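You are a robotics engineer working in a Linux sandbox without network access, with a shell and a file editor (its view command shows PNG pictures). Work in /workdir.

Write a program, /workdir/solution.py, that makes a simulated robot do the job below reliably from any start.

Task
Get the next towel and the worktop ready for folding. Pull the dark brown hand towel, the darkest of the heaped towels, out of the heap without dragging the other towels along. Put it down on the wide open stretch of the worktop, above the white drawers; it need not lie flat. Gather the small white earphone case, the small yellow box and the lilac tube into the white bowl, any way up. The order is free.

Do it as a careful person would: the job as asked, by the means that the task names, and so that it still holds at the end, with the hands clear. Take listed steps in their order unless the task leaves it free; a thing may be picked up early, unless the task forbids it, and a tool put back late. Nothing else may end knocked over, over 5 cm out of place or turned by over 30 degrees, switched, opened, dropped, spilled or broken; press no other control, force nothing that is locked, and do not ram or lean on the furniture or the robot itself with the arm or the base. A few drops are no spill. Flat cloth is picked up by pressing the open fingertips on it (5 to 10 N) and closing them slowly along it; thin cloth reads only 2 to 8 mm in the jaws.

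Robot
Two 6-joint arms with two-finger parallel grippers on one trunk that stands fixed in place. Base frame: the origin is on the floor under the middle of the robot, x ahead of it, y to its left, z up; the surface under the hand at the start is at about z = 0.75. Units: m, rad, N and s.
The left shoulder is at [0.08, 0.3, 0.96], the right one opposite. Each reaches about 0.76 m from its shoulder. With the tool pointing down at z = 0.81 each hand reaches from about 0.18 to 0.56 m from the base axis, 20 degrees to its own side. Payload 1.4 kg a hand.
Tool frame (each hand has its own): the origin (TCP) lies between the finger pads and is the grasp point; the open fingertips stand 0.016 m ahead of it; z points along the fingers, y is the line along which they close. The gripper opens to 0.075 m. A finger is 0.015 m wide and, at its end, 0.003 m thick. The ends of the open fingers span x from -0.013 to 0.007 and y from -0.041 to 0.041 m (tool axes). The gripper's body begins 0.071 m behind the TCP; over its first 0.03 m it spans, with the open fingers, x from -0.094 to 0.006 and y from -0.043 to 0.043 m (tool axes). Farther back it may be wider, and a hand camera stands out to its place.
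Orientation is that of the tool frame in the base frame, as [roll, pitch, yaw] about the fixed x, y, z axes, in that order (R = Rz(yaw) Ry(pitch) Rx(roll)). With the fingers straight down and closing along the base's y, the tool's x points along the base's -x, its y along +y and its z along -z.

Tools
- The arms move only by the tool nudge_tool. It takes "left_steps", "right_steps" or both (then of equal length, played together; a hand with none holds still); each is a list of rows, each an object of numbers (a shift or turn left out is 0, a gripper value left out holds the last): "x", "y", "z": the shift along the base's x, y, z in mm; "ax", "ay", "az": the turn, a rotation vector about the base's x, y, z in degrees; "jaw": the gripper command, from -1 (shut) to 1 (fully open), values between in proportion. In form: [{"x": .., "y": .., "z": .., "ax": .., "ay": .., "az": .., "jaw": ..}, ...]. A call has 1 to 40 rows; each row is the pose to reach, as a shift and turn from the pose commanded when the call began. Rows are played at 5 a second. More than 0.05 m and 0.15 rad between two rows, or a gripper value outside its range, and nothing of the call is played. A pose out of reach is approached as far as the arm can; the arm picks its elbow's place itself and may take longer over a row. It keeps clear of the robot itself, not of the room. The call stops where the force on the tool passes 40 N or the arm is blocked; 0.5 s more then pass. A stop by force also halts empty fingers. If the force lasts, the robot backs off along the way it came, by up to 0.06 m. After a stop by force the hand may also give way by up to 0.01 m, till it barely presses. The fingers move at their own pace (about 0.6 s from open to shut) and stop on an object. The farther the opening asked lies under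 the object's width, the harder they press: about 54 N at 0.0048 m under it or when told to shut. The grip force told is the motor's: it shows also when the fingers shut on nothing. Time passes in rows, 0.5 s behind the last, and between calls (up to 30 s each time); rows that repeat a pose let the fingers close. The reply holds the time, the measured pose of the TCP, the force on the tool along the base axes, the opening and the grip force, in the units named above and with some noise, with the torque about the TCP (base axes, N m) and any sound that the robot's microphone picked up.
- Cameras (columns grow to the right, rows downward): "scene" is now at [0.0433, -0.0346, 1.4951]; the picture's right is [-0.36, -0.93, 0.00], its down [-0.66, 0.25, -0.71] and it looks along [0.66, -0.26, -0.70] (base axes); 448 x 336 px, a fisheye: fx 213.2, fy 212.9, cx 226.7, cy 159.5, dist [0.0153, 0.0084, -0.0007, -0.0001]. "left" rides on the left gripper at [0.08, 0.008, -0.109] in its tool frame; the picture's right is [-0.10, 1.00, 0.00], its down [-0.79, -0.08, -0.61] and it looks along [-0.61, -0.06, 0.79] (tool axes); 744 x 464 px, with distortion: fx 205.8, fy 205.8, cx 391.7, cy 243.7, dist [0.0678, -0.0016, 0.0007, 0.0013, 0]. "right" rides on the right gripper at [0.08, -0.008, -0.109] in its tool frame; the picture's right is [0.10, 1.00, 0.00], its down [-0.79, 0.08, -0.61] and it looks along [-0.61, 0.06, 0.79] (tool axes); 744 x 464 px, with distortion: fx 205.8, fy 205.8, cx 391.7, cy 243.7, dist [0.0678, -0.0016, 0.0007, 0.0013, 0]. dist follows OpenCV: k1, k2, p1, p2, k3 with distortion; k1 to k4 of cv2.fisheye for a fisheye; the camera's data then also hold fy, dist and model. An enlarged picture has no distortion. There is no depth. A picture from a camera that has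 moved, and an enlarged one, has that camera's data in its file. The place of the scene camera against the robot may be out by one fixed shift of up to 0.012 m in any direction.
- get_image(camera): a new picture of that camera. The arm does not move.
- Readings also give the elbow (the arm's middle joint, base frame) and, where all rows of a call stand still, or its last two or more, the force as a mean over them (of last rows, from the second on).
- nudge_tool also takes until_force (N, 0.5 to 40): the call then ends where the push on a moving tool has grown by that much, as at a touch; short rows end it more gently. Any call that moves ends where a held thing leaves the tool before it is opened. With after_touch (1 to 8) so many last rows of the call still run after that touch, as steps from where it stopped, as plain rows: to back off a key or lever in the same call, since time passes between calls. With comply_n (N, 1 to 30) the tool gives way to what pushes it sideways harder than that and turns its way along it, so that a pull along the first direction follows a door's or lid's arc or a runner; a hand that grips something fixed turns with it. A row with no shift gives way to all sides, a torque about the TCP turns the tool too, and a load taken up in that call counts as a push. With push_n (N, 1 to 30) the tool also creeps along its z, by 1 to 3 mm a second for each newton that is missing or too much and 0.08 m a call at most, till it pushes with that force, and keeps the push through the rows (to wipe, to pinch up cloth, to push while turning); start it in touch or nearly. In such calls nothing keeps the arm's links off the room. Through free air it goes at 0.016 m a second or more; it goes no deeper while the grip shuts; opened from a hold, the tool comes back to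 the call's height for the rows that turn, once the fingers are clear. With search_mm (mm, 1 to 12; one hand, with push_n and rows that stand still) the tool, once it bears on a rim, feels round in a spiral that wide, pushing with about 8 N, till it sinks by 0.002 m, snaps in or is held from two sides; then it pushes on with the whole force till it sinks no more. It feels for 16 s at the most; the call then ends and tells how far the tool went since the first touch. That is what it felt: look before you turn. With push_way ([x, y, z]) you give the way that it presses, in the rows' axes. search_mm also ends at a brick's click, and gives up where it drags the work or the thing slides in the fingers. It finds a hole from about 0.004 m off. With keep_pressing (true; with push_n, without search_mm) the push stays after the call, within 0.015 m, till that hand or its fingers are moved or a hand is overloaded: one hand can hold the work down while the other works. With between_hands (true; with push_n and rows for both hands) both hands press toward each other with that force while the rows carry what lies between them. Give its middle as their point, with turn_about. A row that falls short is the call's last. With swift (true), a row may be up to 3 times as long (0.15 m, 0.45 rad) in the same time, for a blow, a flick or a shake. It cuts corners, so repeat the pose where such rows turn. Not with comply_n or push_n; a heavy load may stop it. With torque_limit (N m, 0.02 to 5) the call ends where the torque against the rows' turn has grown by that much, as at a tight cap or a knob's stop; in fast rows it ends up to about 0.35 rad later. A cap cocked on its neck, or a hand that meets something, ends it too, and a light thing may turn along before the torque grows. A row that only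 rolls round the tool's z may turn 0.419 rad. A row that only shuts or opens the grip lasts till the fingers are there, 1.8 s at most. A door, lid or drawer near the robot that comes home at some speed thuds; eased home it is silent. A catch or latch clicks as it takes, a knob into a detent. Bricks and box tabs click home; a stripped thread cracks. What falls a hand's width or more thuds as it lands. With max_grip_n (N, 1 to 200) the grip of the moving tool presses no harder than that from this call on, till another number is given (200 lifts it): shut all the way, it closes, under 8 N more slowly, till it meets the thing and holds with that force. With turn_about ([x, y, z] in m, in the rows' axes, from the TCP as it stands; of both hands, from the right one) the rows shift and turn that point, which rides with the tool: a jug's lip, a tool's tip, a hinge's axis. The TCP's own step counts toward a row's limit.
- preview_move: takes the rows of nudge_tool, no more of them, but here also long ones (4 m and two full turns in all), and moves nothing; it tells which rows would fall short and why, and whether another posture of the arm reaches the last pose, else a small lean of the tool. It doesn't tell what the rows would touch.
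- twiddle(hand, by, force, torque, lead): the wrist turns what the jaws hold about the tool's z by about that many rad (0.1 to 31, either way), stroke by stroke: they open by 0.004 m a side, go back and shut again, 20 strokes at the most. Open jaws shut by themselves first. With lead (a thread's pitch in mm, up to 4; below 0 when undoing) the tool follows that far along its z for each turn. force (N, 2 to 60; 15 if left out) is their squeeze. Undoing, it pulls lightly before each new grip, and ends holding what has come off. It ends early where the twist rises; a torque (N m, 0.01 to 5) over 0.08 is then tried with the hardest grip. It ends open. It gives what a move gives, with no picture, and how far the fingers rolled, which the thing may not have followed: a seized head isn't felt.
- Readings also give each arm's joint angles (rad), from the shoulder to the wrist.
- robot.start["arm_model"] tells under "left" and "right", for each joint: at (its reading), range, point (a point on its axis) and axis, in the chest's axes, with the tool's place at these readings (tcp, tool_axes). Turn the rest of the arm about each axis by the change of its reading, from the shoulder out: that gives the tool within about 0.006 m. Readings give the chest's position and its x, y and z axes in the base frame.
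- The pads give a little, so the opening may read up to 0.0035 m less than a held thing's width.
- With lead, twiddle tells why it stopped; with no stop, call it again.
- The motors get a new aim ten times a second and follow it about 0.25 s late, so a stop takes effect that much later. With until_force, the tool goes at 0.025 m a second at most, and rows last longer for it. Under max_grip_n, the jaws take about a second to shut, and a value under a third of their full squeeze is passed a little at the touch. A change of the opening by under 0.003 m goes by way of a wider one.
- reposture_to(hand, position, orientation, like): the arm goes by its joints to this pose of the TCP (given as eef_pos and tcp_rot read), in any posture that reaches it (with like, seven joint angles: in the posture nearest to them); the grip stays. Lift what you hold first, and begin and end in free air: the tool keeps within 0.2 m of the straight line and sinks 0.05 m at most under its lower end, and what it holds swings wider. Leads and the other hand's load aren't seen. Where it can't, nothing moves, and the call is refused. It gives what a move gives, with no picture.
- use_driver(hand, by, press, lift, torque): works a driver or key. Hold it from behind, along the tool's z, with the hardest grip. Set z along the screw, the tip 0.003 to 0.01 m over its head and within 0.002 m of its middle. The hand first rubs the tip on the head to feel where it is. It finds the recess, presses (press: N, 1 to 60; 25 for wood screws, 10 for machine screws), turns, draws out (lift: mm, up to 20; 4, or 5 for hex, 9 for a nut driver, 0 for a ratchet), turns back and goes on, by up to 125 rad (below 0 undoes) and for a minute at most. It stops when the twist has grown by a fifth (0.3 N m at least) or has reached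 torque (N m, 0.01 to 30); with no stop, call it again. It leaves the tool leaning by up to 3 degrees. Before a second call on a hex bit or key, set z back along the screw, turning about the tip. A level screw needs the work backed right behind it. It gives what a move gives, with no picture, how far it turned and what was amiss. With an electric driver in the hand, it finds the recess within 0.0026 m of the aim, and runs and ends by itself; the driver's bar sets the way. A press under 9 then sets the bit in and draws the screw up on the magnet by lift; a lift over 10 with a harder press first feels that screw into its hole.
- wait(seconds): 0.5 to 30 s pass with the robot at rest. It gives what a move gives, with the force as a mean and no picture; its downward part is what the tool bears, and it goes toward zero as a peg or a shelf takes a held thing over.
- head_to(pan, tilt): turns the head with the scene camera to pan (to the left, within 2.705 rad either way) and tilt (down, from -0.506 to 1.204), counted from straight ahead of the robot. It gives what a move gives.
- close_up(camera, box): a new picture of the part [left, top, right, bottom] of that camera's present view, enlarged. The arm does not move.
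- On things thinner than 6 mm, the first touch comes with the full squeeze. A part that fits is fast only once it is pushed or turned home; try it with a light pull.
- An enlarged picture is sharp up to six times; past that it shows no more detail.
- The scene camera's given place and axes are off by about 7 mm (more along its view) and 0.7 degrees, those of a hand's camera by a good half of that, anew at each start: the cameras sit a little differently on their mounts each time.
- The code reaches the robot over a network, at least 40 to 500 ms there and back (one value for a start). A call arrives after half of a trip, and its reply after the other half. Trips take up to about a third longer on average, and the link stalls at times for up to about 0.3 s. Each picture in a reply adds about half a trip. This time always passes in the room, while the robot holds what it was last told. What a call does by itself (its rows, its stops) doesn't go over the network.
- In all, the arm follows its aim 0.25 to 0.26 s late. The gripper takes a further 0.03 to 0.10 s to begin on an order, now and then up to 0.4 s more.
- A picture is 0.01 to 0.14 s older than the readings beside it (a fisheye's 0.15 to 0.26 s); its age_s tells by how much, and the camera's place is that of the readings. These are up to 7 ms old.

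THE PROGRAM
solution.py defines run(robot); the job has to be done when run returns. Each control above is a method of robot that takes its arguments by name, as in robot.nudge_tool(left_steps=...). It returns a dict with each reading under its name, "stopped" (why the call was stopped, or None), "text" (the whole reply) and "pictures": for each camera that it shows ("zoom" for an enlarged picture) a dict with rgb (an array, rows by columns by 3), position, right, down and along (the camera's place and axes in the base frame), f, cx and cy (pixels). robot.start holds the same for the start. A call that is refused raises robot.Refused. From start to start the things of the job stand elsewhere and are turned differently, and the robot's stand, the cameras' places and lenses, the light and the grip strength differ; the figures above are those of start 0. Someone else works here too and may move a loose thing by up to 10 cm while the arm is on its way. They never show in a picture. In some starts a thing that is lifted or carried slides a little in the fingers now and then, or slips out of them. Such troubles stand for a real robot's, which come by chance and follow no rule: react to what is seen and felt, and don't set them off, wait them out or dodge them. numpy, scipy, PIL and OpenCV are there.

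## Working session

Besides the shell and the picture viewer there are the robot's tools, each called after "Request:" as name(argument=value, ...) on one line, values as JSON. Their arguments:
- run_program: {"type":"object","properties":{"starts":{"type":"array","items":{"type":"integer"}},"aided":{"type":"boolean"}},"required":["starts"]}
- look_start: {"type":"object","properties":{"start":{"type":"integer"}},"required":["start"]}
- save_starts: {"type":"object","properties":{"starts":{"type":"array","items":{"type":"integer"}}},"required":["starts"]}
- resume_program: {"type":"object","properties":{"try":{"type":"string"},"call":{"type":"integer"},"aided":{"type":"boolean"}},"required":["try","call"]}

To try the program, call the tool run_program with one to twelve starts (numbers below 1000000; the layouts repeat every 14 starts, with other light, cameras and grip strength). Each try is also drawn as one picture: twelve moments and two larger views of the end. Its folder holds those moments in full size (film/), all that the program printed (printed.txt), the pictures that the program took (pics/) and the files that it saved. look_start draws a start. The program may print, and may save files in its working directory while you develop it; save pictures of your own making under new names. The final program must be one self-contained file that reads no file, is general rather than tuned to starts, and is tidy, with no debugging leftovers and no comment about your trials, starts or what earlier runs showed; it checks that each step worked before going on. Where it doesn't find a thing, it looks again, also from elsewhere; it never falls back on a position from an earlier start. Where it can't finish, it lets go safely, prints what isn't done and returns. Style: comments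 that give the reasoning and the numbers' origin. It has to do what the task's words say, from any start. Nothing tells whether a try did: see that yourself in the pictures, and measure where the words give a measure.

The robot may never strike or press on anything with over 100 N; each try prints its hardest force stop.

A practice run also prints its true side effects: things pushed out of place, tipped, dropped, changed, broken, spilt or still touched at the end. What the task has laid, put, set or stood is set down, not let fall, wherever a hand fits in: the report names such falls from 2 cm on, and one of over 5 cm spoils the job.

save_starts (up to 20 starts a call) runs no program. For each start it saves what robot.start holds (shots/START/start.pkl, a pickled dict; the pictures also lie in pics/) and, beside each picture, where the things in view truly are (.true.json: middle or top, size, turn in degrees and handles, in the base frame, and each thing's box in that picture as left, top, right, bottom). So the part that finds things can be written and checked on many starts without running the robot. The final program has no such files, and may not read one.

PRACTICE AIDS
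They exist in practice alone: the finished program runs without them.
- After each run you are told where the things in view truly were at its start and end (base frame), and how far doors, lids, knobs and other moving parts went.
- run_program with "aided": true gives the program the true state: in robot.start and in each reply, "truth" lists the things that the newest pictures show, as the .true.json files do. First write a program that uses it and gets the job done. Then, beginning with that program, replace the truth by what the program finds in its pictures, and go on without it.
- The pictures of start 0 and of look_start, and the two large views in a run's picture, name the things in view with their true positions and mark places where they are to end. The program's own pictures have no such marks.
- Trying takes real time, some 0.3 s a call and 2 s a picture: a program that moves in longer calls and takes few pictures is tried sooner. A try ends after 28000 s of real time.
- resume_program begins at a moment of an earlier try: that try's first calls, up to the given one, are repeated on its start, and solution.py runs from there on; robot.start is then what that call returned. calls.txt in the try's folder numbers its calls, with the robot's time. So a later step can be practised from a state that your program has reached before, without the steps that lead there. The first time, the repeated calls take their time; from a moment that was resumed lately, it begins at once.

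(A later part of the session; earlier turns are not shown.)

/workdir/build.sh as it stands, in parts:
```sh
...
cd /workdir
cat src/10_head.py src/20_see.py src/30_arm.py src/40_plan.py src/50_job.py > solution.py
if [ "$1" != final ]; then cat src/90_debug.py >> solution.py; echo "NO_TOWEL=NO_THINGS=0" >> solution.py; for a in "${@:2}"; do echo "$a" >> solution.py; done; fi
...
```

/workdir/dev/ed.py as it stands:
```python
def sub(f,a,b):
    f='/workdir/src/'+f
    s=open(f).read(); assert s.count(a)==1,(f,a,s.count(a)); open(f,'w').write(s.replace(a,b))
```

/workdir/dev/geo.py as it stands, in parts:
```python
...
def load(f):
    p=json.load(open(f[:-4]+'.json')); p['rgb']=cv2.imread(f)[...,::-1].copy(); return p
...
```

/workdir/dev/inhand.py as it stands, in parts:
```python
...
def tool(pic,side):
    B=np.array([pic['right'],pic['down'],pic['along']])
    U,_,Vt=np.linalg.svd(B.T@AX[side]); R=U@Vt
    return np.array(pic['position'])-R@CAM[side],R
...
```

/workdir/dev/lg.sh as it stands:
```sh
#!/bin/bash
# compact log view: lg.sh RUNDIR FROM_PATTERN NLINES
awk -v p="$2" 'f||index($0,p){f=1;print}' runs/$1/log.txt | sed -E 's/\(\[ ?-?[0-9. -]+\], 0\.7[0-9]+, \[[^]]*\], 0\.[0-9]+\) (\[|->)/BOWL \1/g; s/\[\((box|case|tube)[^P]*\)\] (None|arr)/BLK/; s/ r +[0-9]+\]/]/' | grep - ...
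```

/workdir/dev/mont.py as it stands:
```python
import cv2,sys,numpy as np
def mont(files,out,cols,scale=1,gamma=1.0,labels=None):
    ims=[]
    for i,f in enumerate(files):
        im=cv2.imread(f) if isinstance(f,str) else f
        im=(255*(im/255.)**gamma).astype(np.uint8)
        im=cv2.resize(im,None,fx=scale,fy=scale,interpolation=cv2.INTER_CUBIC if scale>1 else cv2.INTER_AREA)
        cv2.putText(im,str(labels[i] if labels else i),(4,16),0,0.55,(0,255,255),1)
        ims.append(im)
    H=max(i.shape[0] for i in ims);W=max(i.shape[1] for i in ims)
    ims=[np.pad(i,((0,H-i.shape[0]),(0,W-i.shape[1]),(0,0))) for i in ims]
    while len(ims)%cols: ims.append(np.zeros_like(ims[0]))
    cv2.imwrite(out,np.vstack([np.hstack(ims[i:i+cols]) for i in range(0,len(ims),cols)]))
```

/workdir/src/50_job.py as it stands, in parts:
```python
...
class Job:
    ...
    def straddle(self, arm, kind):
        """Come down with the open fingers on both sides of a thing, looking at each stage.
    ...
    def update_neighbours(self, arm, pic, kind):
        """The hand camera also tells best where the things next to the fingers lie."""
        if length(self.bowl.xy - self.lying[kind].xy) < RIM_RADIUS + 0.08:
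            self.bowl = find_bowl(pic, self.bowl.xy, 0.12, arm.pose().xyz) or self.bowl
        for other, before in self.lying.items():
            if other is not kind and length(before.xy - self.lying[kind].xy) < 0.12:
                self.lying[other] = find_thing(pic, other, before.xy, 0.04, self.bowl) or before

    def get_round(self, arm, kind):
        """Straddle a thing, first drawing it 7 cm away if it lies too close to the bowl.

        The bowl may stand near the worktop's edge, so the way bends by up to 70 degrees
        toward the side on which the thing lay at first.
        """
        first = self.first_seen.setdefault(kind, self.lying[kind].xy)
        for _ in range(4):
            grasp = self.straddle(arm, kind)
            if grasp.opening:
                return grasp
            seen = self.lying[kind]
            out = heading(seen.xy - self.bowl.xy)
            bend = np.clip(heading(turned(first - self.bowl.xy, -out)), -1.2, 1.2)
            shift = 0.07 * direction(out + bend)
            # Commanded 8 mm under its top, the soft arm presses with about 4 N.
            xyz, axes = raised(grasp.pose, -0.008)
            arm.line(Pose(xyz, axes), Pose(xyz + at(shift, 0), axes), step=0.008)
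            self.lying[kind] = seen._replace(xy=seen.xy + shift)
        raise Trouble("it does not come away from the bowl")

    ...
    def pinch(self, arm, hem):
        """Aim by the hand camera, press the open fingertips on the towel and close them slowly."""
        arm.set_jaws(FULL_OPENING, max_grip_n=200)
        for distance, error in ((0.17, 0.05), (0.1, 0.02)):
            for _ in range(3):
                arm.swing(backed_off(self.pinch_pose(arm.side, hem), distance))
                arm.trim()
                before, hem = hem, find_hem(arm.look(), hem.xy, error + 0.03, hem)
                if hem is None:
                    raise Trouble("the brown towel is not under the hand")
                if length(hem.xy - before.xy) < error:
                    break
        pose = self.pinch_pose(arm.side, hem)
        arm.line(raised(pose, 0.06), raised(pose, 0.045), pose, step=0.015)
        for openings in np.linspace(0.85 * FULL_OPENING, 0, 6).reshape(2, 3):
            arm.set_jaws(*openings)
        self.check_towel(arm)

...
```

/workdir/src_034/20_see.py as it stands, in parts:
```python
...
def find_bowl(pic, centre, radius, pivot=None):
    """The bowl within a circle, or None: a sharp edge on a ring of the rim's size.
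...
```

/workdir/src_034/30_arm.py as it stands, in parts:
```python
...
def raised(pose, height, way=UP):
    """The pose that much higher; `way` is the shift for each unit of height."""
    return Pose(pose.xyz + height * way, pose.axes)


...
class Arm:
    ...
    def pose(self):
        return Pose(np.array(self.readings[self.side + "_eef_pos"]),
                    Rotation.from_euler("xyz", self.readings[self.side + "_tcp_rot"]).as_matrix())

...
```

```bash
cd /workdir; cat > /tmp/c.py <<'E'
import sys; sys.path.insert(0,'dev')
import glob,json,cv2,numpy as np
from inhand import tool
from mont import mont
ims=[];lab=[]
for run,lo,n in (('038_start311',(0.499,0.006),3),('038_start321',(0.482,-0.032),3)):
    fs=sorted(glob.glob(f'runs/{run}/pics/*left.json'))
    P=[tool(json.load(open(f)),'left')[0] for f in fs]
    i=next(i for i,p in enumerate(P) if np.linalg.norm(p[:2]-lo)<0.004)
    for f,p in zip(fs[i:i+n],P[i:i+n]):
        im=cv2.imread(f[:-5]+'.png')[0:380,170:744]; ims.append(im); lab.append(f.split('/')[-1][:3]+' '+str(p.round(3)))
mont(ims,'/tmp/m1.png',3,0.9,0.8,lab)
E
python3 /tmp/c.py; dev/lg.sh 038_start321 "PLACED" 400 | grep -E "box" | grep -v "plan_" | sed -E 's/ BOWL//' | cut -c1-130 | sed -n 7,26p;  dev/lg.sh 038_start311 "PLACED" 400 | grep -E "straddle.*tube|TRUTH lilac" | cut -c1-130
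```

```text
[ 120.0] find_thing pic box [ 0.437 -0.088] 0.130 -> ([ 0.472 -0.03 ], 2.723, 0.955)
[ 127.1] find_thing pic box [ 0.472 -0.03 ] 0.130 -> None
[ 132.7] find_thing pic box [0.35 0.  ] 0.500 -> ([ 0.476 -0.026], 2.670, 0.953)
[ 145.0] find_thing pic box [ 0.476 -0.026] 0.130 -> ([ 0.469 -0.025], 2.670, 0.958)
[ 148.0] find_thing pic box [ 0.469 -0.025] 0.040 -> ([ 0.47  -0.024], 2.670, 0.949)
[ 151.0] find_thing pic box [ 0.47  -0.024] 0.040 -> ([ 0.474 -0.025], 2.618, 0.635)
[ 151.0] straddle  right box -> (P([ 0.478 -0.033  0.793] lean 16 hd -11), [-0.  0.  1.], 6.055, box, 0, 0.007, 1.595)
[ 154.3]       TRUTH yellow plaster box [0.459, -0.071, 0.763] yaw -117.0 tilt 0
[ 159.1] find_thing pic box [ 0.453 -0.092] 0.130 -> ([ 0.457 -0.076], 2.618, 0.956)
[ 162.0] find_thing pic box [ 0.457 -0.076] 0.040 -> ([ 0.458 -0.076], 2.618, 0.954)
[ 165.0] find_thing pic box [ 0.458 -0.076] 0.040 -> ([ 0.462 -0.076], 2.618, 0.949)
[ 165.0] straddle  right box -> (P([ 0.452 -0.075  0.77 ] lean 12 hd -29), [-0.  0.  1.], 5.760, box, 0.062, 0.017, 0.566)
[ 169.1]       TRUTH yellow plaster box [0.457, -0.074, 0.764] yaw -119.0 tilt 4
[ 171.1]       TRUTH yellow plaster box [0.452, -0.076, 0.859] yaw -119.0 tilt 3
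[ 173.3]       TRUTH yellow plaster box [0.488, 0.035, 0.904] yaw -83.0 tilt 14
[ 177.8]       TRUTH yellow plaster box [0.509, 0.042, 0.78] yaw -82.0 tilt 14
[ 178.8]       TRUTH yellow plaster box [0.513, 0.045, 0.773] yaw -82.0 tilt 9
[ 181.3]       TRUTH yellow plaster box [0.51, 0.042, 0.773] yaw -78.0 tilt 14
[ 181.3] find_thing pic box [0.504 0.062] 0.050 -> ([0.511 0.043], 0.209, 0.670)
[ 209.7] find_thing pic box [0.504 0.063] 0.050 -> None
[ 150.2] straddle  left tube -> (P([0.46  0.025 0.783] lean 20 hd 3), [-0. -0.  1.], 0.049, tube, 0, 0.007, 0.833)
[ 170.7] straddle  left tube -> (P([0.458 0.026 0.783] lean 30 hd -34), [-0.  0.  1.], 5.692, tube, 0, 0.007, 1.704)
[ 197.2] straddle  left tube -> (P([0.459 0.026 0.783] lean 30 hd -34), [-0.  0.  1.], 5.692, tube, 0, 0.007, 1.719)
[ 216.2] straddle  left tube -> (P([0.461 0.022 0.783] lean 20 hd 7), [-0. -0.  1.], 0.128, tube, 0, 0.007, 0.986)
[ 249.2] straddle  right tube -> (P([0.503 0.017 0.787] lean 31 hd -89), [-0.022 -0.577  1.   ], 4.675, tube, 0, 0.007, 2.307)
[ 252.2]       TRUTH lilac hand cream tube [0.473, -0.037, 0.758] yaw 70.0 tilt 0
[ 263.8] straddle  right tube -> (P([ 0.461 -0.023  0.767] lean 20 hd -24), [-0.  0.  1.], 5.864, tube, 0.055, 0.017, 0.593)
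[ 267.6]       TRUTH lilac hand cream tube [0.478, -0.027, 0.758] yaw 69.0 tilt 0
[ 269.4]       TRUTH lilac hand cream tube [0.469, -0.033, 0.848] yaw 69.0 tilt 3
[ 272.3]       TRUTH lilac hand cream tube [0.496, 0.138, 0.894] yaw 119.0 tilt 17
[ 274.5]       TRUTH lilac hand cream tube [0.472, 0.125, 0.903] yaw 121.0 tilt 10
[ 274.5]       TRUTH lilac hand cream tube [0.471, 0.124, 0.9] yaw 121.0 tilt 10
[ 278.7]       TRUTH lilac hand cream tube [0.491, 0.129, 0.794] yaw 120.0 tilt 10
```

View /tmp/m1.png

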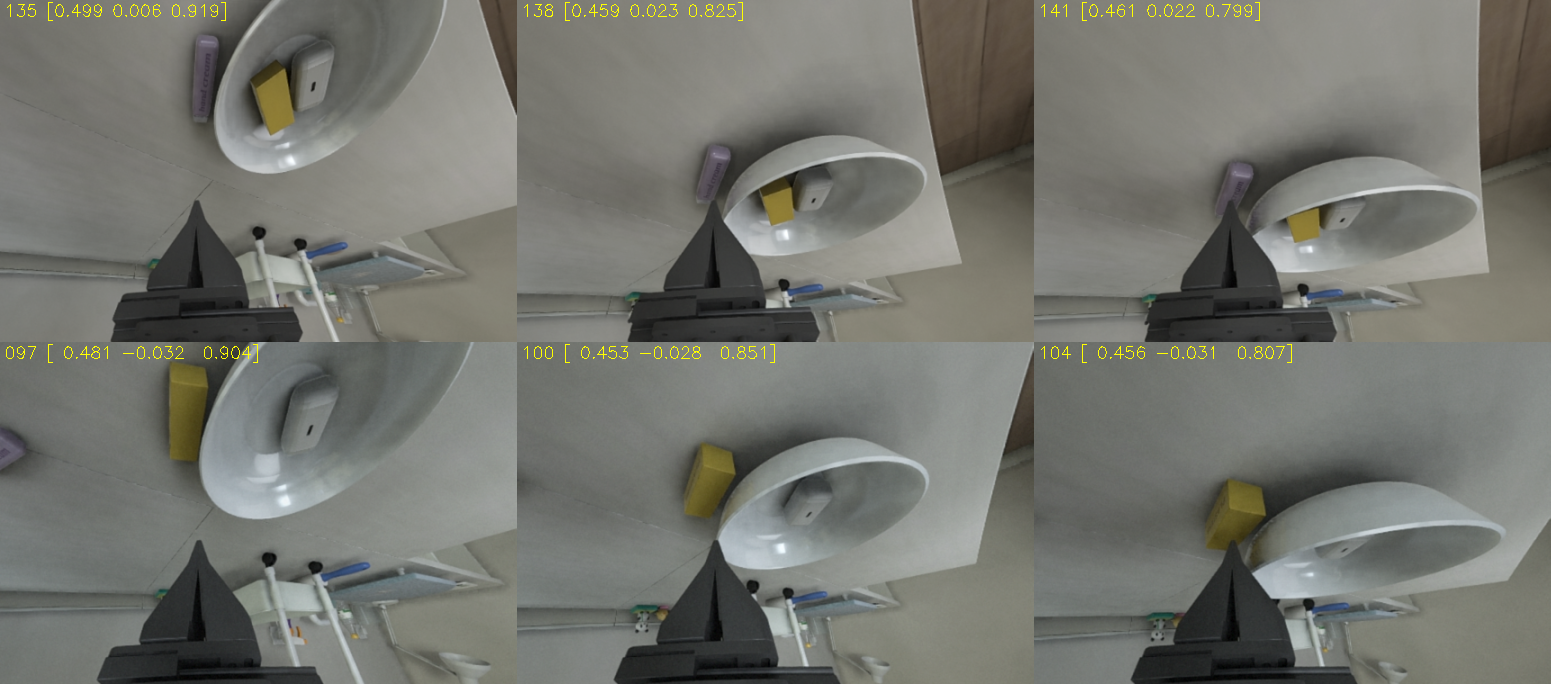

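```bash
cd /workdir; python3 - <<'E'
import sys; sys.path.insert(0,'dev')
from ed import sub
sub('50_job.py','''            self.bowl = find_bowl(pic, self.bowl.xy, 0.12, arm.pose().xyz) or self.bowl
''','''            bowl = find_bowl(pic, self.bowl.xy, 0.12, arm.pose().xyz)
            if bowl and bowl.score > 0.7:       # cut off by the picture's edge, it fits worse
                self.bowl = bowl
''')
sub('50_job.py','''            # Commanded 8 mm under its top, the soft arm presses with about 4 N.
            xyz, axes = raised(grasp.pose, -0.008)
''','''            # Commanded 20 mm under its top, the soft arm is sure to touch, with 9 N at most.
            xyz, axes = raised(grasp.pose, -0.02)
''')
sub('50_job.py','''        for _ in range(4):
            grasp = self.straddle(arm, kind)''','''        for _ in range(3):
            grasp = self.straddle(arm, kind)''')
E
./build.sh debug NO_TOWEL=1; for s in 311 321; do grep -B1 "PLACED" runs/038_start$s/log.txt | head -1; done; grep -n "plan_grasp right tube\|plan_grasp right box" -B8 runs/038_start311/log.txt | grep "#" | head -12 | cut -c1-100
```

```text
1533 solution.py
[  61.0 r  125] #51 get_image {'camera': 'scene'}
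[  59.7 r  115] #47 get_image {'camera': 'scene'}
11-[   5.2 r    9] #4 left 6 rows at [0.237 0.451 1.019] w 0.0749 g 0.1 F [3.8, 3.4, 2.5]  
12-[   6.7 r   13] #5 head_to {'pan': -0.1, 'tilt': 0.95}
13-[   6.7 r   15] #6 close_up {'camera': 'scene', 'box': [117, 50, 337, 270]}
21-[  12.3 r   29] #7 right 1 rows at [ 0.037 -0.598  1.02 ] w 0.0551 g 0.1 F [0.5, 4.4, -1.6]  
22-[  17.0 r   38] #9 right 20 rows at [ 0.443 -0.42   0.926] w 0.0551 g 0.0 F [-8.9, 3.2, -2.2]  
23-[  19.0 r   42] #11 right 7 rows at [ 0.492 -0.217  0.889] w 0.0551 g 0.0 F [-1.0, -0.6, 0.5]  
24-[  19.0 r   45] #12 get_image {'camera': 'right'}
27-[  21.0 r   48] #14 right 5 rows at [ 0.483 -0.206  0.825] w 0.0551 g 0.0 F [4.1, 0.5, -0.3]  
28-[  21.0 r   50] #15 get_image {'camera': 'right'}
104-[  95.5 r  198] #79 left 13 rows at [0.51  0.125 0.787] w 0.0307 g 15.9 F [5.1, -2.3, 0.7]  
106-[  96.3 r  201] #80 left 1 rows at [0.51  0.125 0.787] w 0.0406 g 0.1 F [-0.3, 0.1, 0.2]  
108-[  98.3 r  204] #82 left 7 rows at [0.483 0.125 0.91 ] w 0.0406 g 0.0 F [-5.7, 2.7, -3.6]  
```

Request:
resume_program(try="038_start311", call=51, aided=true)

```text
start 311: the program ran to its end; ended at 236 s after 153 calls; force stops 0; side effects: none; picture: runs/039_start311/film.png
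truly, at the start (base frame, m): dark brown hand towel middle [0.309, -0.735, 0.763], its own corners [[0.274, -0.887, 0.753], [0.143, -0.615, 0.754], [0.143, -0.685, 0.754], [0.241, -0.89, 0.759]], 27% lying open; folding top top [0.573, -0.276, 0.75], turned -135.0 degrees; white earphone case middle [0.366, -0.054, 0.763], turned 166.0 degrees; white bowl middle [0.508, 0.107, 0.781], turned 44.0 degrees; yellow plaster box middle [0.327, -0.172, 0.763], turned 78.0 degrees; lilac hand cream tube middle [0.487, -0.203, 0.758], turned 178.0 degrees; top white drawer unit drawer middle [0.353, -0.24, 0.639], slid to 0.0 (shut 0.0, open 0.475)
truly, at the end (base frame, m): dark brown hand towel middle [0.309, -0.735, 0.763], its own corners [[0.274, -0.887, 0.753], [0.143, -0.615, 0.754], [0.143, -0.685, 0.754], [0.241, -0.89, 0.759]], 27% lying open; folding top top [0.573, -0.276, 0.75], turned -135.0 degrees; white earphone case middle [0.509, 0.129, 0.77], turned -178.0 degrees; white bowl middle [0.509, 0.111, 0.781], turned 45.0 degrees; yellow plaster box middle [0.513, 0.09, 0.773], turned 107.0 degrees; lilac hand cream tube middle [0.485, 0.125, 0.792], turned 135.0 degrees; slate grey hand towel middle [0.172, -0.699, 0.816], its own corners [[0.312, -0.777, 0.837], [0.051, -0.541, 0.735], [-0.019, -0.669, 0.819], [0.194, -0.922, 0.753]], 26% lying open; dark mauve bath towel middle [0.141, -0.769, 0.792], its own corners [[0.357, -0.809, 0.778], [-0.071, -0.757, 0.753], [-0.057, -0.663, 0.808], [0.364, -0.705, 0.849]], 11% lying open; black brush case middle [-0.178, -0.614, 0.788], turned -135.0 degrees; clear box lid middle [-0.237, -0.666, 0.833], turned to -0.0 degrees (shut 0.0, open 100.0); mauve grey bath towel middle [0.117, -0.852, 0.827], its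 own corners [[0.372, -0.84, 0.808], [-0.093, -0.706, 0.81], [-0.115, -0.788, 0.808], [0.361, -0.806, 0.881]], 13% lying open; grey make-up box middle [-0.223, -0.659, 0.786], turned -135.0 degrees; clear storage box middle [-0.235, -0.667, 0.79], turned -135.0 degrees; face towel carton middle [-0.276, -0.716, 0.789], turned -135.0 degrees; black lipstick middle [0.028, -0.97, 0.825], turned -35.0 degrees; black hair clip middle [-0.187, -0.873, 0.758], turned -151.0 degrees
truly, parts that move: top white drawer unit drawer slides from 0 (shut) to 475 (open) mm: 0 at the start, 0 to 0 on the way, 0 at the end; clear box lid turns from 0 (shut) to 100 (open) degrees: -0 at the start, -0 to -0 on the way, -0 at the end; second white drawer unit drawer slides from 0 (shut) to 475 (open) mm: -0 at the start, -0 to -0 on the way, -0 at the end; third white drawer unit drawer slides from 0 (shut) to 475 (open) mm: 0 at the start, 0 to 0 on the way, 0 at the end; trolley wheel turns from 0 (shut) to 360 (open) degrees: 0 at the start, 0 to 0 on the way, 0 at the end; trolley castor turns from 0 (shut) to 360 (open) degrees: 0 at the start, 0 to 0 on the way, 0 at the end; right white cupboard door turns from 0 (shut) to 108 (open) degrees: 0 at the start, 0 to 0 on the way, 0 at the end
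lilac tube: the lilac tube is not under the hand
Not done: the brown towel is not on the open worktop
```

Request:
resume_program(try="038_start321", call=47, aided=true)

```text
start 321: the program ran to its end; ended at 258 s after 170 calls; force stops 0; side effects: none; picture: runs/040_start321/film.png
truly, at the start (base frame, m): dark brown hand towel middle [0.274, -0.77, 0.763], its own corners [[0.238, -0.922, 0.753], [0.108, -0.651, 0.754], [0.108, -0.721, 0.754], [0.205, -0.925, 0.759]], 27% lying open; folding top top [0.537, -0.311, 0.75], turned -135.0 degrees; white earphone case middle [0.319, -0.066, 0.763], turned 61.0 degrees; white bowl middle [0.506, 0.062, 0.781], turned 69.0 degrees; yellow plaster box middle [0.308, -0.165, 0.763], turned 118.0 degrees; lilac hand cream tube middle [0.442, -0.22, 0.758], turned 7.0 degrees; top white drawer unit drawer middle [0.318, -0.275, 0.639], slid to 0.0 (shut 0.0, open 0.475)
truly, at the end (base frame, m): dark brown hand towel middle [0.274, -0.77, 0.763], its own corners [[0.238, -0.922, 0.753], [0.108, -0.651, 0.754], [0.108, -0.721, 0.754], [0.205, -0.925, 0.759]], 27% lying open; folding top top [0.537, -0.311, 0.75], turned -135.0 degrees; white earphone case middle [0.501, 0.083, 0.774], turned 175.0 degrees; white bowl middle [0.506, 0.062, 0.781], turned 69.0 degrees; yellow plaster box middle [0.503, 0.043, 0.775], turned -129.0 degrees; lilac hand cream tube middle [0.473, 0.067, 0.791], turned -48.0 degrees; slate grey hand towel middle [0.136, -0.734, 0.816], its own corners [[0.277, -0.812, 0.837], [0.016, -0.576, 0.735], [-0.055, -0.704, 0.819], [0.158, -0.957, 0.753]], 26% lying open; dark mauve bath towel middle [0.106, -0.804, 0.792], its own corners [[0.322, -0.845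, 0.778], [-0.107, -0.792, 0.753], [-0.092, -0.698, 0.808], [0.329, -0.74, 0.849]], 11% lying open; black brush case middle [-0.213, -0.649, 0.788], turned -135.0 degrees; mauve grey bath towel middle [0.081, -0.887, 0.827], its own corners [[0.337, -0.876, 0.808], [-0.129, -0.742, 0.81], [-0.151, -0.824, 0.808], [0.326, -0.841, 0.881]], 13% lying open; clear box lid middle [-0.272, -0.701, 0.833], turned to -0.0 degrees (shut 0.0, open 100.0); grey make-up box middle [-0.259, -0.694, 0.786], turned -135.0 degrees; clear storage box middle [-0.271, -0.702, 0.79], turned -135.0 degrees; face towel carton middle [-0.312, -0.752, 0.789], turned -135.0 degrees; black lipstick middle [-0.007, -1.006, 0.825], turned -35.0 degrees
truly, parts that move: top white drawer unit drawer slides from 0 (shut) to 475 (open) mm: 0 at the start, 0 to 0 on the way, 0 at the end; clear box lid turns from 0 (shut) to 100 (open) degrees: -0 at the start, -0 to -0 on the way, -0 at the end; second white drawer unit drawer slides from 0 (shut) to 475 (open) mm: -0 at the start, -0 to -0 on the way, -0 at the end; third white drawer unit drawer slides from 0 (shut) to 475 (open) mm: 0 at the start, 0 to 0 on the way, 0 at the end; trolley wheel turns from 0 (shut) to 360 (open) degrees: 0 at the start, 0 to 0 on the way, 0 at the end; trolley castor turns from 0 (shut) to 360 (open) degrees: 0 at the start, 0 to 0 on the way, 0 at the end; right white cupboard door turns from 0 (shut) to 108 (open) degrees: 0 at the start, 0 to 0 on the way, 0 at the end
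yellow box: the yellow box does not lie still
Not done: the brown towel is not on the open worktop
```

```bash
cd /workdir; ls; ls runs | tail -20; dev/lg.sh 039_start311 "plan_grasp" 80 | cut -c1-220
```

```text
__pycache__
build.sh
dev
log.txt
pics
runs
shots
solution.py
src
src_012
src_015
src_028
src_029
src_033
src_034
start0
view
034_start5012
034_start5013
035_start5013
036_start301
036_start302
036_start303
036_start304
036_start305
036_start306
037_start302
038_start309
038_start310
038_start311
038_start312
038_start315
038_start316
038_start318
038_start321
039_start311
040_start321
[  71.2] plan_grasp right case ([ 0.374 -0.055], 2.827, 1.114) BOWL BLK -> (P([ 0.368 -0.053  0.767] lean 20 hd -18), [-0.  0.  1.], 5.969, case, 0.065, 0.017, 0.479)
[  71.2] plan_grasp left case ([ 0.374 -0.055], 2.827, 1.114) BOWL BLK -> (P([ 0.369 -0.053  0.767] lean 10 hd -18), [-0.  0.  1.], 5.969, case, 0.065, 0.017, 0.173)
[  71.2] plan_grasp left case ([ 0.374 -0.055], 2.827, 1.114) BOWL BLK -> (P([ 0.369 -0.053  0.767] lean 10 hd -18), [-0.  0.  1.], 5.969, case, 0.065, 0.017, 0.173)
[  72.7] #11 left 1 rows at [0.236 0.448 1.02 ] w 0.065 g 0.1 F [1.0, 0.1, 0.3]  
[  76.5] #13 left 16 rows at [ 0.37  -0.055  0.891] w 0.065 g 0.1 F [-7.6, 8.6, -2.2]  
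[  76.5] find_thing pic case [ 0.374 -0.055] 0.130 BOWL -> ([ 0.366 -0.06 ], 2.932, 1.171)
[  76.5] find_thing pic box [ 0.334 -0.175] 0.040 BOWL -> ([ 0.33  -0.184], 2.985, 0.937)
[  76.5] plan_grasp left case ([ 0.366 -0.06 ], 2.932, 1.171) BOWL BLK -> (P([ 0.361 -0.059  0.767] lean 10 hd -12), [-0.  0.  1.], 6.074, case, 0.065, 0.017, 0.269)
[  78.8] #16 left 5 rows at [ 0.363 -0.061  0.829] w 0.065 g 0.0 F [-7.1, 9.1, 0.9]  
[  78.8] find_thing pic case [ 0.366 -0.06 ] 0.040 -> ([ 0.363 -0.058], 2.932, 0.987)
[  78.8] plan_grasp left case ([ 0.363 -0.058], 2.932, 0.987) BOWL BLK -> (P([ 0.358 -0.057  0.767] lean 10 hd -12), [-0.  0.  1.], 6.074, case, 0.065, 0.017, 0.186)
[  81.5] #19 left 9 rows at [ 0.358 -0.059  0.77 ] w 0.065 g 0.0 F [-1.4, 1.7, 3.7]  
[  81.5] find_thing pic case [ 0.363 -0.058] 0.040 -> ([ 0.366 -0.06 ], 2.723, 0.735)
[  81.5] straddle  left case -> (P([ 0.358 -0.057  0.767] lean 10 hd -12), [-0.  0.  1.], 6.074, case, 0.065, 0.017, 0.186)
[  85.2] #21 left 3 rows at [ 0.359 -0.062  0.769] w 0.0307 g 15.7 F [-3.6, 3.8, 1.7]  
[  85.2]       TRUTH white earphone case [0.365, -0.062, 0.763] yaw 167.0 tilt 0
[  87.0] #23 left 6 rows at [ 0.356 -0.056  0.862] w 0.0307 g 16.3 F [6.3, -7.9, -0.4]  
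[  87.0]       TRUTH white earphone case [0.361, -0.056, 0.854] yaw 167.0 tilt 3
[  87.0] plan_release left case arr BOWL [] None -> (P([0.48 0.12 0.91] lean 12 hd 7), P([0.505 0.123 0.775] lean 12 hd 7), (case, [-0.002  0.02 ], 0.117, 0.035))
[  89.3] #25 left 8 rows at [0.477 0.119 0.897] w 0.0307 g 16.1 F [7.4, -3.3, 0.6]  
[  89.3]       TRUTH white earphone case [0.481, 0.119, 0.893] yaw -175.0 tilt 2
[  89.3] find_bowl pic [0.514 0.104] 0.120 -> ([0.514 0.107], 0.750, [-0.03   0.031], 0.741)
[  89.3] plan_release left case arr BOWL [] arr -> (P([0.48  0.123 0.91 ] lean 12 hd 7), P([0.505 0.126 0.775] lean 12 hd 7), (case, [-0.002  0.02 ], 0.122, 0.035))
[  93.4] #28 left 13 rows at [0.507 0.126 0.788] w 0.0307 g 16.1 F [-5.5, 1.7, 2.2]  
[  93.4]       TRUTH white earphone case [0.511, 0.126, 0.785] yaw -174.0 tilt 2
[  94.4] #29 left 1 rows at [0.507 0.126 0.787] w 0.0406 g 0.0 F [-1.7, 1.3, -0.6]  
[  94.4]       TRUTH white earphone case [0.507, 0.123, 0.77] yaw 179.0 tilt 0
[  96.4] #31 left 7 rows at [0.48  0.127 0.908] w 0.0406 g 0.1 F [-0.6, 0.8, -2.7]  
[  96.4] find_bowl pic [0.514 0.104] 0.120 [0.48  0.127 0.908] -> ([0.514 0.107], 0.751, [-0.036  0.033], 0.873)
[  96.4] find_thing pic case [0.514 0.107] 0.050 BOWL -> ([0.517 0.124], 0.000, 0.854)
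[  96.4] plan_grasp right box ([ 0.33  -0.184], 2.985, 0.937) BOWL BLK -> (P([ 0.325 -0.183  0.767] lean 10 hd -9), [-0.  0.  1.], 6.126, box, 0.062, 0.017, 0.479)
[  96.4] plan_grasp left box ([ 0.33  -0.184], 2.985, 0.937) BOWL BLK -> (P([ 0.326 -0.178  0.777] lean 21 hd -12), [-0.  0.  1.], 6.126, box, 0.062, 0.017, 0.807)
[ 100.5] #34 left 12 rows at [0.239 0.45  1.026] w 0.0406 g 0.0 F [3.2, 1.5, 3.4]  
[ 100.5] plan_grasp right box ([ 0.33  -0.184], 2.985, 0.937) BOWL BLK -> (P([ 0.325 -0.183  0.767] lean 10 hd -9), [-0.  0.  1.], 6.126, box, 0.062, 0.017, 0.479)
[ 101.9] #35 right 1 rows at [ 0.037 -0.6    1.021] w 0.0617 g 0.1 F [0.7, -2.8, 1.6]  
[ 105.7] #37 right 16 rows at [ 0.326 -0.185  0.891] w 0.0617 g 0.1 F [4.2, 0.6, 1.5]  
[ 105.7] find_thing pic box [ 0.33  -0.184] 0.130 BOWL -> ([ 0.326 -0.159], 2.827, 0.959)
[ 105.7] plan_grasp right box ([ 0.326 -0.159], 2.827, 0.959) BOWL BLK -> (P([ 0.321 -0.157  0.767] lean 10 hd -18), [-0.  0.  1.], 5.969, box, 0.062, 0.017, 0.628)
[ 107.6] #40 right 5 rows at [ 0.322 -0.157  0.831] w 0.0617 g 0.1 F [-0.1, -0.2, 1.8]  
[ 107.6] find_thing pic box [ 0.326 -0.159] 0.040 -> ([ 0.323 -0.163], 2.880, 0.961)
[ 107.6] plan_grasp right box ([ 0.323 -0.163], 2.880, 0.961) BOWL BLK -> (P([ 0.318 -0.162  0.767] lean 10 hd -15), [-0.  0.  1.], 6.021, box, 0.062, 0.017, 0.539)
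[ 110.2] #43 right 9 rows at [ 0.318 -0.161  0.769] w 0.0614 g 0.0 F [-0.9, 0.0, 5.2]  
[ 110.2] find_thing pic box [ 0.323 -0.163] 0.040 -> ([ 0.325 -0.168], 2.880, 0.952)
[ 110.2] straddle  right box -> (P([ 0.318 -0.162  0.767] lean 10 hd -15), [-0.  0.  1.], 6.021, box, 0.062, 0.017, 0.539)
[ 113.8] #45 right 3 rows at [ 0.321 -0.159  0.768] w 0.0274 g 16.1 F [-1.0, 0.6, 1.5]  
[ 113.8]       TRUTH yellow plaster box [0.329, -0.163, 0.764] yaw 77.0 tilt 3
[ 115.9] #47 right 6 rows at [ 0.314 -0.162  0.869] w 0.0274 g 16.0 F [-3.4, -1.9, -2.6]  
[ 115.9]       TRUTH yellow plaster box [0.322, -0.168, 0.864] yaw 77.0 tilt 5
[ 115.9] plan_release right box arr BOWL BLK -> (P([0.483 0.073 0.91 ] lean 32 hd 12), P([0.508 0.078 0.782] lean 32 hd 12), (box, [ 0.005 -0.024], 0.204, 0.040))
[ 119.0] #49 right 10 rows at [0.48  0.072 0.907] w 0.0274 g 16.5 F [-6.3, -6.4, -2.1]  
[ 119.0]       TRUTH yellow plaster box [0.489, 0.072, 0.904] yaw 102.0 tilt 21
[ 119.0] find_bowl pic [0.514 0.104] 0.120 -> ([0.501 0.119], 0.754, [ 0.027 -0.013], 0.676)
[ 119.0] plan_release right box arr BOWL BLK -> (P([0.471 0.086 0.912] lean 32 hd 14), P([0.495 0.092 0.784] lean 32 hd 14), (box, [ 0.006 -0.024], 0.236, 0.040))
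[ 123.1] #52 right 13 rows at [0.494 0.091 0.791] w 0.0274 g 16.3 F [3.4, 3.5, 1.6]  
[ 123.1]       TRUTH yellow plaster box [0.503, 0.09, 0.788] yaw 104.0 tilt 22
[ 124.5] #53 right 1 rows at [0.496 0.089 0.791] w 0.0373 g 0.0 F [-1.5, -1.1, 2.6]  
[ 124.5]       TRUTH white earphone case [0.508, 0.128, 0.77] yaw -180.0 tilt 0
[ 124.5]       TRUTH white bowl [0.509, 0.11, 0.781] yaw 43.0 tilt 0
[ 124.5]       TRUTH yellow plaster box [0.512, 0.09, 0.773] yaw 103.0 tilt 13
[ 126.6] #55 right 7 rows at [0.468 0.081 0.899] w 0.0373 g 0.0 F [-1.3, -3.1, -2.9]  
[ 126.6] find_bowl pic [0.514 0.104] 0.120 [0.468 0.081 0.899] -> ([0.501 0.118], 0.753, [ 0.039 -0.006], 0.844)
[ 126.6] find_thing pic case [0.501 0.118] 0.050 BOWL -> None
[ 126.6] find_thing pic box [0.501 0.118] 0.050 BOWL -> ([0.506 0.098], 0.209, 0.613)
[ 126.6] plan_grasp right tube ([0.484 0.013], 2.775, 0.859) BOWL [] None -> (P([0.496 0.002 0.783] lean 30 hd 38), [-0. -0.  1.], 0.658, tube, 0, 0.007, 1.776)
[ 126.6] plan_grasp left tube ([0.484 0.013], 2.775, 0.859) BOWL [] None -> (P([0.496 0.007 0.783] lean 20 hd -7), [-0.  0.  1.], 6.156, tube, 0, 0.007, 1.629)
[ 132.3] #58 right 20 rows at [ 0.335 -0.593  0.987] w 0.0373 g 0.0 F [5.8, -5.8, 2.2]  
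[ 134.5] #60 right 8 rows at [ 0.034 -0.601  1.014] w 0.0373 g 0.1 F [0.5, -3.1, 0.2]  
[ 134.5] plan_grasp left tube ([0.484 0.013], 2.775, 0.859) BOWL [] None -> (P([0.496 0.007 0.783] lean 20 hd -7), [-0.  0.  1.], 6.156, tube, 0, 0.007, 1.629)
[ 137.6] #61 left 1 rows at [0.239 0.449 1.026] w 0.0 g 14.1 F [0.4, 0.6, 1.7]  
[ 141.4] #63 left 16 rows at [0.495 0.008 0.915] w 0.0 g 14.1 F [-9.3, 6.9, -2.9]  
[ 141.4] find_thing pic tube [0.484 0.013] 0.130 BOWL -> ([0.483 0.016], 2.827, 0.962)
[ 141.4] find_bowl pic [0.514 0.104] 0.120 [0.495 0.008 0.915] -> ([0.539 0.112], 0.749, [-0.037  0.131], 0.653)
[ 141.4] plan_grasp left tube ([0.483 0.016], 2.827, 0.962) BOWL [] arr -> (P([0.459 0.023 0.784] lean 21 hd -29), [-0.  0.  1.], 5.749, tube, 0, 0.007, 2.198)
[ 144.1] #66 left 6 rows at [0.46  0.026 0.827] w 0.0 g 15.0 F [7.0, -3.8, -0.9]  
[ 144.1] find_thing pic tube [0.483 0.016] 0.040 -> ([0.481 0.015], 2.775, 0.886)
[ 144.1] plan_grasp left tube ([0.481 0.015], 2.775, 0.886) BOWL [] arr -> (P([0.492 0.009 0.783] lean 30 hd -9), [-0.  0.  1.], 6.123, tube, 0, 0.007, 2.037)
[ 145.7] #69 left 4 rows at [0.489 0.007 0.839] w 0.0 g 14.4 F [5.0, -3.2, -0.5]  
[ 145.7] find_thing pic tube [0.481 0.015] 0.040 -> ([0.486 0.017], 2.827, 0.962)
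[ 145.7] plan_grasp left tube ([0.486 0.017], 2.827, 0.962) BOWL [] arr -> (P([0.497 0.01  0.784] lean 31 hd -3), [-0.574  0.063  1.   ], 6.174, tube, 0, 0.007, 2.209)
[ 148.6] #72 left 10 rows at [0.495 0.007 0.793] w 0.0 g 14.7 F [-5.1, 4.2, 0.5]  
```

```bash
cd /workdir; wc -l src/*; cat src/40_plan.py
```

```text
   83 src/10_head.py
  387 src/20_see.py
  209 src/30_arm.py
  212 src/40_plan.py
  474 src/50_job.py
  166 src/90_debug.py
 1531 total
# ------------------------------------------------------------------ grasps and releases

Block = namedtuple("Block", "kind xy yaw top")           # a thing in the way of the fingers
# place: of the fingertips; shape: the Kind, turned as it is held; room: for an error sideways;
# way: back from the pose for each unit of height.  With no opening, the tips press on its top.
Hold = namedtuple("Hold", "place yaw shape opening room cost")
Grasp = namedtuple("Grasp", "pose way yaw shape opening room cost")
Release = namedtuple("Release", "hover pose block")

HOVER = 0.12          # from this height the hand camera sees 12 cm all round the thing
CLOSE = 0.055         # the lowest look with the fingertips still well over the things
BOWL_HOVER = 0.91     # TCP height at which even a thing that hangs by its end clears the rim
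PADS = np.array([-0.004, 0, 0.006])     # the middle of the fingers' last 2 cm, in tool axes


def hand_points(opening):
    """Points on the hand, in tool axes; the first four are the fingertips' corners."""
    # The finger's slanted edge and its thickness are given at both ends.
    sections = zip(np.linspace(0.016, -0.071, 9), np.linspace(0.003, 0.028, 9),
                   (-0.013, -0.018, -0.022, -0.029, -0.036, -0.046, -0.056, -0.075, -0.094))
    half = [(x, opening / 2 + thick, z) for z, thick, edge in sections for x in (edge, 0.007)]
    half += [(-0.094, 0.02, -0.071), (-0.094, 0.043, -0.1), (0.007, 0.043, -0.1),      # the body
             (0.06, 0.03, -0.118), (0.1, 0.03, -0.09), (0.115, 0.03, -0.115),          # the camera
             (-0.075, 0.03, -0.19), (-0.015, 0.03, -0.19)]                             # the wrist
    return np.array([(x, side * y, z) for x, y, z in half for side in (1, -1)])


def underside(kind):
    """A grid of points on the face that a thing lies on, its length along x."""
    return np.array(list(product(np.linspace(-0.45, 0.45, 5) * kind.length,
                                 np.linspace(-0.45, 0.45, 3) * kind.width)))


def tops(xy, blocks, margin):
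    """The height of the things that lie at these places, each widened by a margin."""
    height = np.zeros(xy.shape[:-1])
    for kind, middle, yaw, top in blocks:
        local = np.abs(turned(xy - middle, -yaw)) - margin
        over = (local[..., 0] < kind.length / 2) & (local[..., 1] < kind.width / 2)
        height = np.maximum(height, top * over)
    return height


def ground(xy, bowl, blocks, margin):
    """The same, with the inside of the bowl."""
    off_middle = length(xy - bowl.xy)
    up_the_wall = np.clip((off_middle + margin - FLOOR_RADIUS) / (RIM_RADIUS - FLOOR_RADIUS), 0, 1)
    # The wall curves up from the flat floor; the power is read off pictures of the bowl.
    shell = FLOOR_HEIGHT + (RIM_HEIGHT - FLOOR_HEIGHT) * up_the_wall ** 1.5
    return np.maximum(shell * (off_middle < RIM_RADIUS + margin + 0.003), tops(xy, blocks, margin))


def resting_in(bowl, kind, seen):
    """The Block for a thing seen on the bowl's floor, its place counted from the bowl's middle."""
    foot = ground(seen.xy + turned(underside(kind), seen.yaw), bowl, [], 0).mean()
    return Block(kind, seen.xy - bowl.xy, seen.yaw, foot + kind.height)


def bowl_pitch(side, bowl):
    """By how much that hand must lean to reach into the bowl; infinite if it cannot."""
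    distance, yaw = from_shoulder(side, bowl.xy)
    pose = reach_out(side, distance - 0.01, yaw, TABLE + 0.03)
    pitch = np.arccos(min(1, -pose.axes[2, 2])) if pose else np.inf
    return pitch if pitch < 1.1 else np.inf


def clear_of_robot(points):
    """How far points stay from the room that the arms keep round the chest and shoulders.

    The chest is a slab that overhangs the worktop.  The figures are where preview_move
    stops the hand.
    """
    x, y, z = np.moveaxis(points, -1, 0)
    chest = np.maximum(x - 0.164, np.abs(z - 0.825) - 0.035)
    shoulder = np.maximum(np.hypot(x - 0.06, np.abs(y) - 0.3) - 0.06, z - 1.05)
    return np.minimum(chest, shoulder).min(-1)


def clear_of_bowl(points, bowl):
    """How far points stay from the bowl, taken as full so that no finger goes inside it."""
    height = points[..., 2] - TABLE
    up_the_wall = np.clip(height / RIM_HEIGHT, 0, 1) ** (1 / 1.5)
    wall = FLOOR_RADIUS + (RIM_RADIUS - FLOOR_RADIUS) * up_the_wall + 0.003     # 3 mm thick
    return np.maximum(length(points[..., :2] - bowl.xy) - wall, height - RIM_HEIGHT).min(-1)


def holds_on(kind, seen, bowl):
    """The ways to get at a thing: across its width, end to end, askew or on its top."""
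    outline = turned(outline_of(kind), seen.yaw)
    off_rim = length(seen.xy + outline - bowl.xy).min() - RIM_RADIUS
    if off_rim < 0.04:
        # Where no finger fits between it and the bowl, shut fingers can still draw it away.
        ends = seen.xy + np.outer((-1, 1), kind.length / 4 * direction(seen.yaw))
        end = ends[length(ends - bowl.xy).argmax()]
        for yaw in heading(bowl.xy - end) + np.radians((-45, 0, 45, 90)):
            yield Hold(at(end, TABLE + kind.height), yaw, kind, 0, 0.007, 0.5)
    if off_rim < 0.008:         # lifted from under the rim, it would tip the bowl
        return
    # Right at the chest only a hand in line with x fits, however the thing is turned.
    span = np.ptp(outline, axis=0)
    sides = ((kind, 0, 0), (kind._replace(length=kind.width, width=kind.length), np.pi / 2, 0.3),
             (kind._replace(length=span[0], width=span[1]), -seen.yaw, 1.2))
    # Room on each side of the thing: 17 mm if there is space, as the aim may be 8 mm off.
    rooms = ((0.017, 0.0), (0.011, 0.15), (0.007, 0.4))
    for (shape, turn, bulk), (room, worry) in product(sides, rooms):
        if (opening := shape.width + 2 * room) <= FULL_OPENING:
            yield Hold(at(seen.xy, TABLE), seen.yaw + turn, shape, opening, room, bulk + worry)


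def plan_grasp(side, kind, seen, bowl, blocks, present=None):
    """That hand's best way to take hold of a thing, or None.

    Pitch keeps the pads flat on the thing and is even wanted where the hand must lean
    at the bowl, so that the thing arrives about level.  Roll makes one finger miss the
    thing's foot and is used only for reach or room.  The hand comes straight down or,
    to get under the chest's edge or the bowl's rim, slanting along its fingers.
    """
    slanting, flip, pitch, roll = np.array(list(product(
        (0, 1), (0, np.pi), np.radians(range(-40, 31, 10)), np.radians(range(-30, 31, 6))))).T
    lean = bowl_pitch(side, bowl)
    awkward = (0.7 * lean + 0.6 * np.abs(pitch - min(0.6 * lean, 0.35))
               + 0.05 / kind.height * np.abs(roll) + 0.2 * slanting)
    found = []
    for place, yaw, shape, opening, room, worry in holds_on(kind, seen, bowl):
        yaw = yaw + flip
        axes = aimed(yaw, pitch, roll)
        points = hand_points(opening) @ axes.transpose(0, 2, 1)
        # The fingertips, not the TCP, must come down evenly on both sides, and the pads
        # must meet the thing's middle, or it is apt to swing round in them.
        along, across = direction(yaw), direction(yaw + np.pi / 2)
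        aside = (points[:, :4, :2].mean(1) * across).sum(1, keepdims=True) * across
        ahead = ((axes @ PADS)[:, :2] * along).sum(1, keepdims=True) * along
        xyz = place - at(aside + ahead, points[:, :4, 2].min(1))
        points += xyz[:, None]
        clash = (TABLE + tops(points[..., :2], blocks, 0.007) - points[..., 2]).max(1)
        way = at(-(slanting * np.tan(pitch))[:, None] * along, 1)
        path = np.array([points + height * way[:, None] for height in np.linspace(0, HOVER, 9)])
        # The bowl's place is known better than the robot's bounds: 10 mm do there, not 15.
        clear = np.minimum(clear_of_robot(path), 1.5 * clear_of_bowl(path, bowl)).min(0)
        joints, spare = inverse(side, xyz, axes)
        spare = np.minimum(spare, inverse(side, xyz + HOVER * way, axes)[1])
        # Costs are weighed as radians of lean; touching or nearly touching costs most.
        cost = (awkward + worry + 60 * (np.maximum(clash, 0) + np.maximum(0.015 - clear, 0))
                + 0.1 * np.abs(joints[:, 5]) + 2 * np.maximum(0.15 - spare, 0))
        if present is not None:     # a change of plan costs a new look
            cost += 0.8 * Rotation.from_matrix(axes @ present.T).magnitude()
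        cost[(spare < 0.03) | (clear < 0)] = np.inf
        i = cost.argmin()
        found.append(Grasp(Pose(xyz[i], axes[i]), way[i], yaw[i], shape, opening, room, cost[i]))
    best = min(found, key=lambda grasp: grasp.cost)
    return best if best.cost < np.inf else None


def plan_release(side, kind, held, bowl, blocks, present=None):
    """Where in the bowl a held thing comes to rest with the least fall, or None.

    `held` is its underside in tool axes.  Each pose is lowered till the thing or the hand
    meets the bowl or its contents; the gap then left under the thing is the fall.
    """
    # What lies in the bowl may be 3 mm from where it was seen.
    blocks = [block._replace(kind=block.kind._replace(length=block.kind.length + 0.006,
                                                      width=block.kind.width + 0.006))
              for block in blocks]
    _, outward = from_shoulder(side, bowl.xy)
    turn, pitch, along, across = np.array(list(product(
        np.radians(range(-60, 61, 15)), np.radians(range(0, 61, 4)),
        (-0.03, -0.02, -0.01, 0, 0.01), np.arange(-0.045, 0.046, 0.005)))).T
    yaw = outward + turn
    axes = aimed(yaw, pitch)
    thing = held @ axes.transpose(0, 2, 1)
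    hand = hand_points(kind.width + 0.008) @ axes.transpose(0, 2, 1)
    middle = (bowl.xy + direction(yaw) * along[:, None]
              + direction(yaw + np.pi / 2) * across[:, None])
    xy = middle - thing[..., :2].mean(1)
    under = ground(xy[:, None] + thing[..., :2], bowl, blocks, 0) - thing[..., 2]
    # The fingers' last 3 cm may touch; the rest of the hand keeps its distance.
    tips = ground(xy[:, None] + hand[:, :16, :2], bowl, blocks, 0) - hand[:, :16, 2]
    rest = ground(xy[:, None] + hand[:, 16:, :2], bowl, blocks, 0.01) - hand[:, 16:, 2] + 0.005
    high = np.max([under.max(1), tips.max(1), rest.max(1)], axis=0)
    fall = high - under.mean(1)
    bottom = high + thing[..., 2].mean(1)
    # Costs are weighed as metres of fall: low, level, near the middle and well under the
    # rim is best, and then a hand that need not lean or turn.
    cost = (fall + 0.3 * bottom + 0.3 * np.ptp(thing[..., 2], axis=1)
            + 0.6 * np.maximum(np.hypot(along, across) - 0.025, 0)
            + 2 * np.maximum(bottom + kind.height - (RIM_HEIGHT - 0.009), 0)
            + 0.012 * pitch + 0.004 * np.abs(turn))
    if not blocks:
        # The first thing leaves half of the floor to the second, and points away from the
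        # robot's middle, so that either hand can lay the second alongside it.
        cost += 0.6 * np.abs(np.abs(across) - 0.02) + 0.025 * np.abs(yaw - heading(bowl.xy))
    elif len(blocks) == 1:      # alongside, it matters least where along its length it is held
        cost += 0.012 * np.abs(half_turn(yaw - blocks[0].yaw))
    else:       # on top of the others, its ends keep 3 cm inside the rim: it may land 2 cm off
        farthest = length((xy - bowl.xy)[:, None] + thing[..., :2]).max(1)
        cost += np.maximum(farthest - (RIM_RADIUS - 0.03), 0)
    if present is not None:
        cost += 0.03 * Rotation.from_matrix(axes @ present.T).magnitude()
    # 3 mm too low, so that the thing is sure to bear on something; that is about 1 N.
    xyz = at(xy, bowl.foot + high - 0.003)
    # The way in slants a little, as the arm reaches less far higher up.
    hover = at(xy - 0.025 * direction(yaw), BOWL_HOVER + bowl.foot - TABLE)
    spare = np.minimum(inverse(side, xyz, axes)[1], inverse(side, hover, axes)[1])
    cost += 0.05 * np.maximum(0.2 - spare, 0)
    cost[spare < 0.03] = np.inf
    i = cost.argmin()
    if cost[i] == np.inf:
        return None
    block = Block(kind, middle[i] - bowl.xy, yaw[i], bottom[i] - fall[i] / 2 + kind.height)
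    return Release(Pose(hover[i], axes[i]), Pose(xyz[i], axes[i]), block)
```

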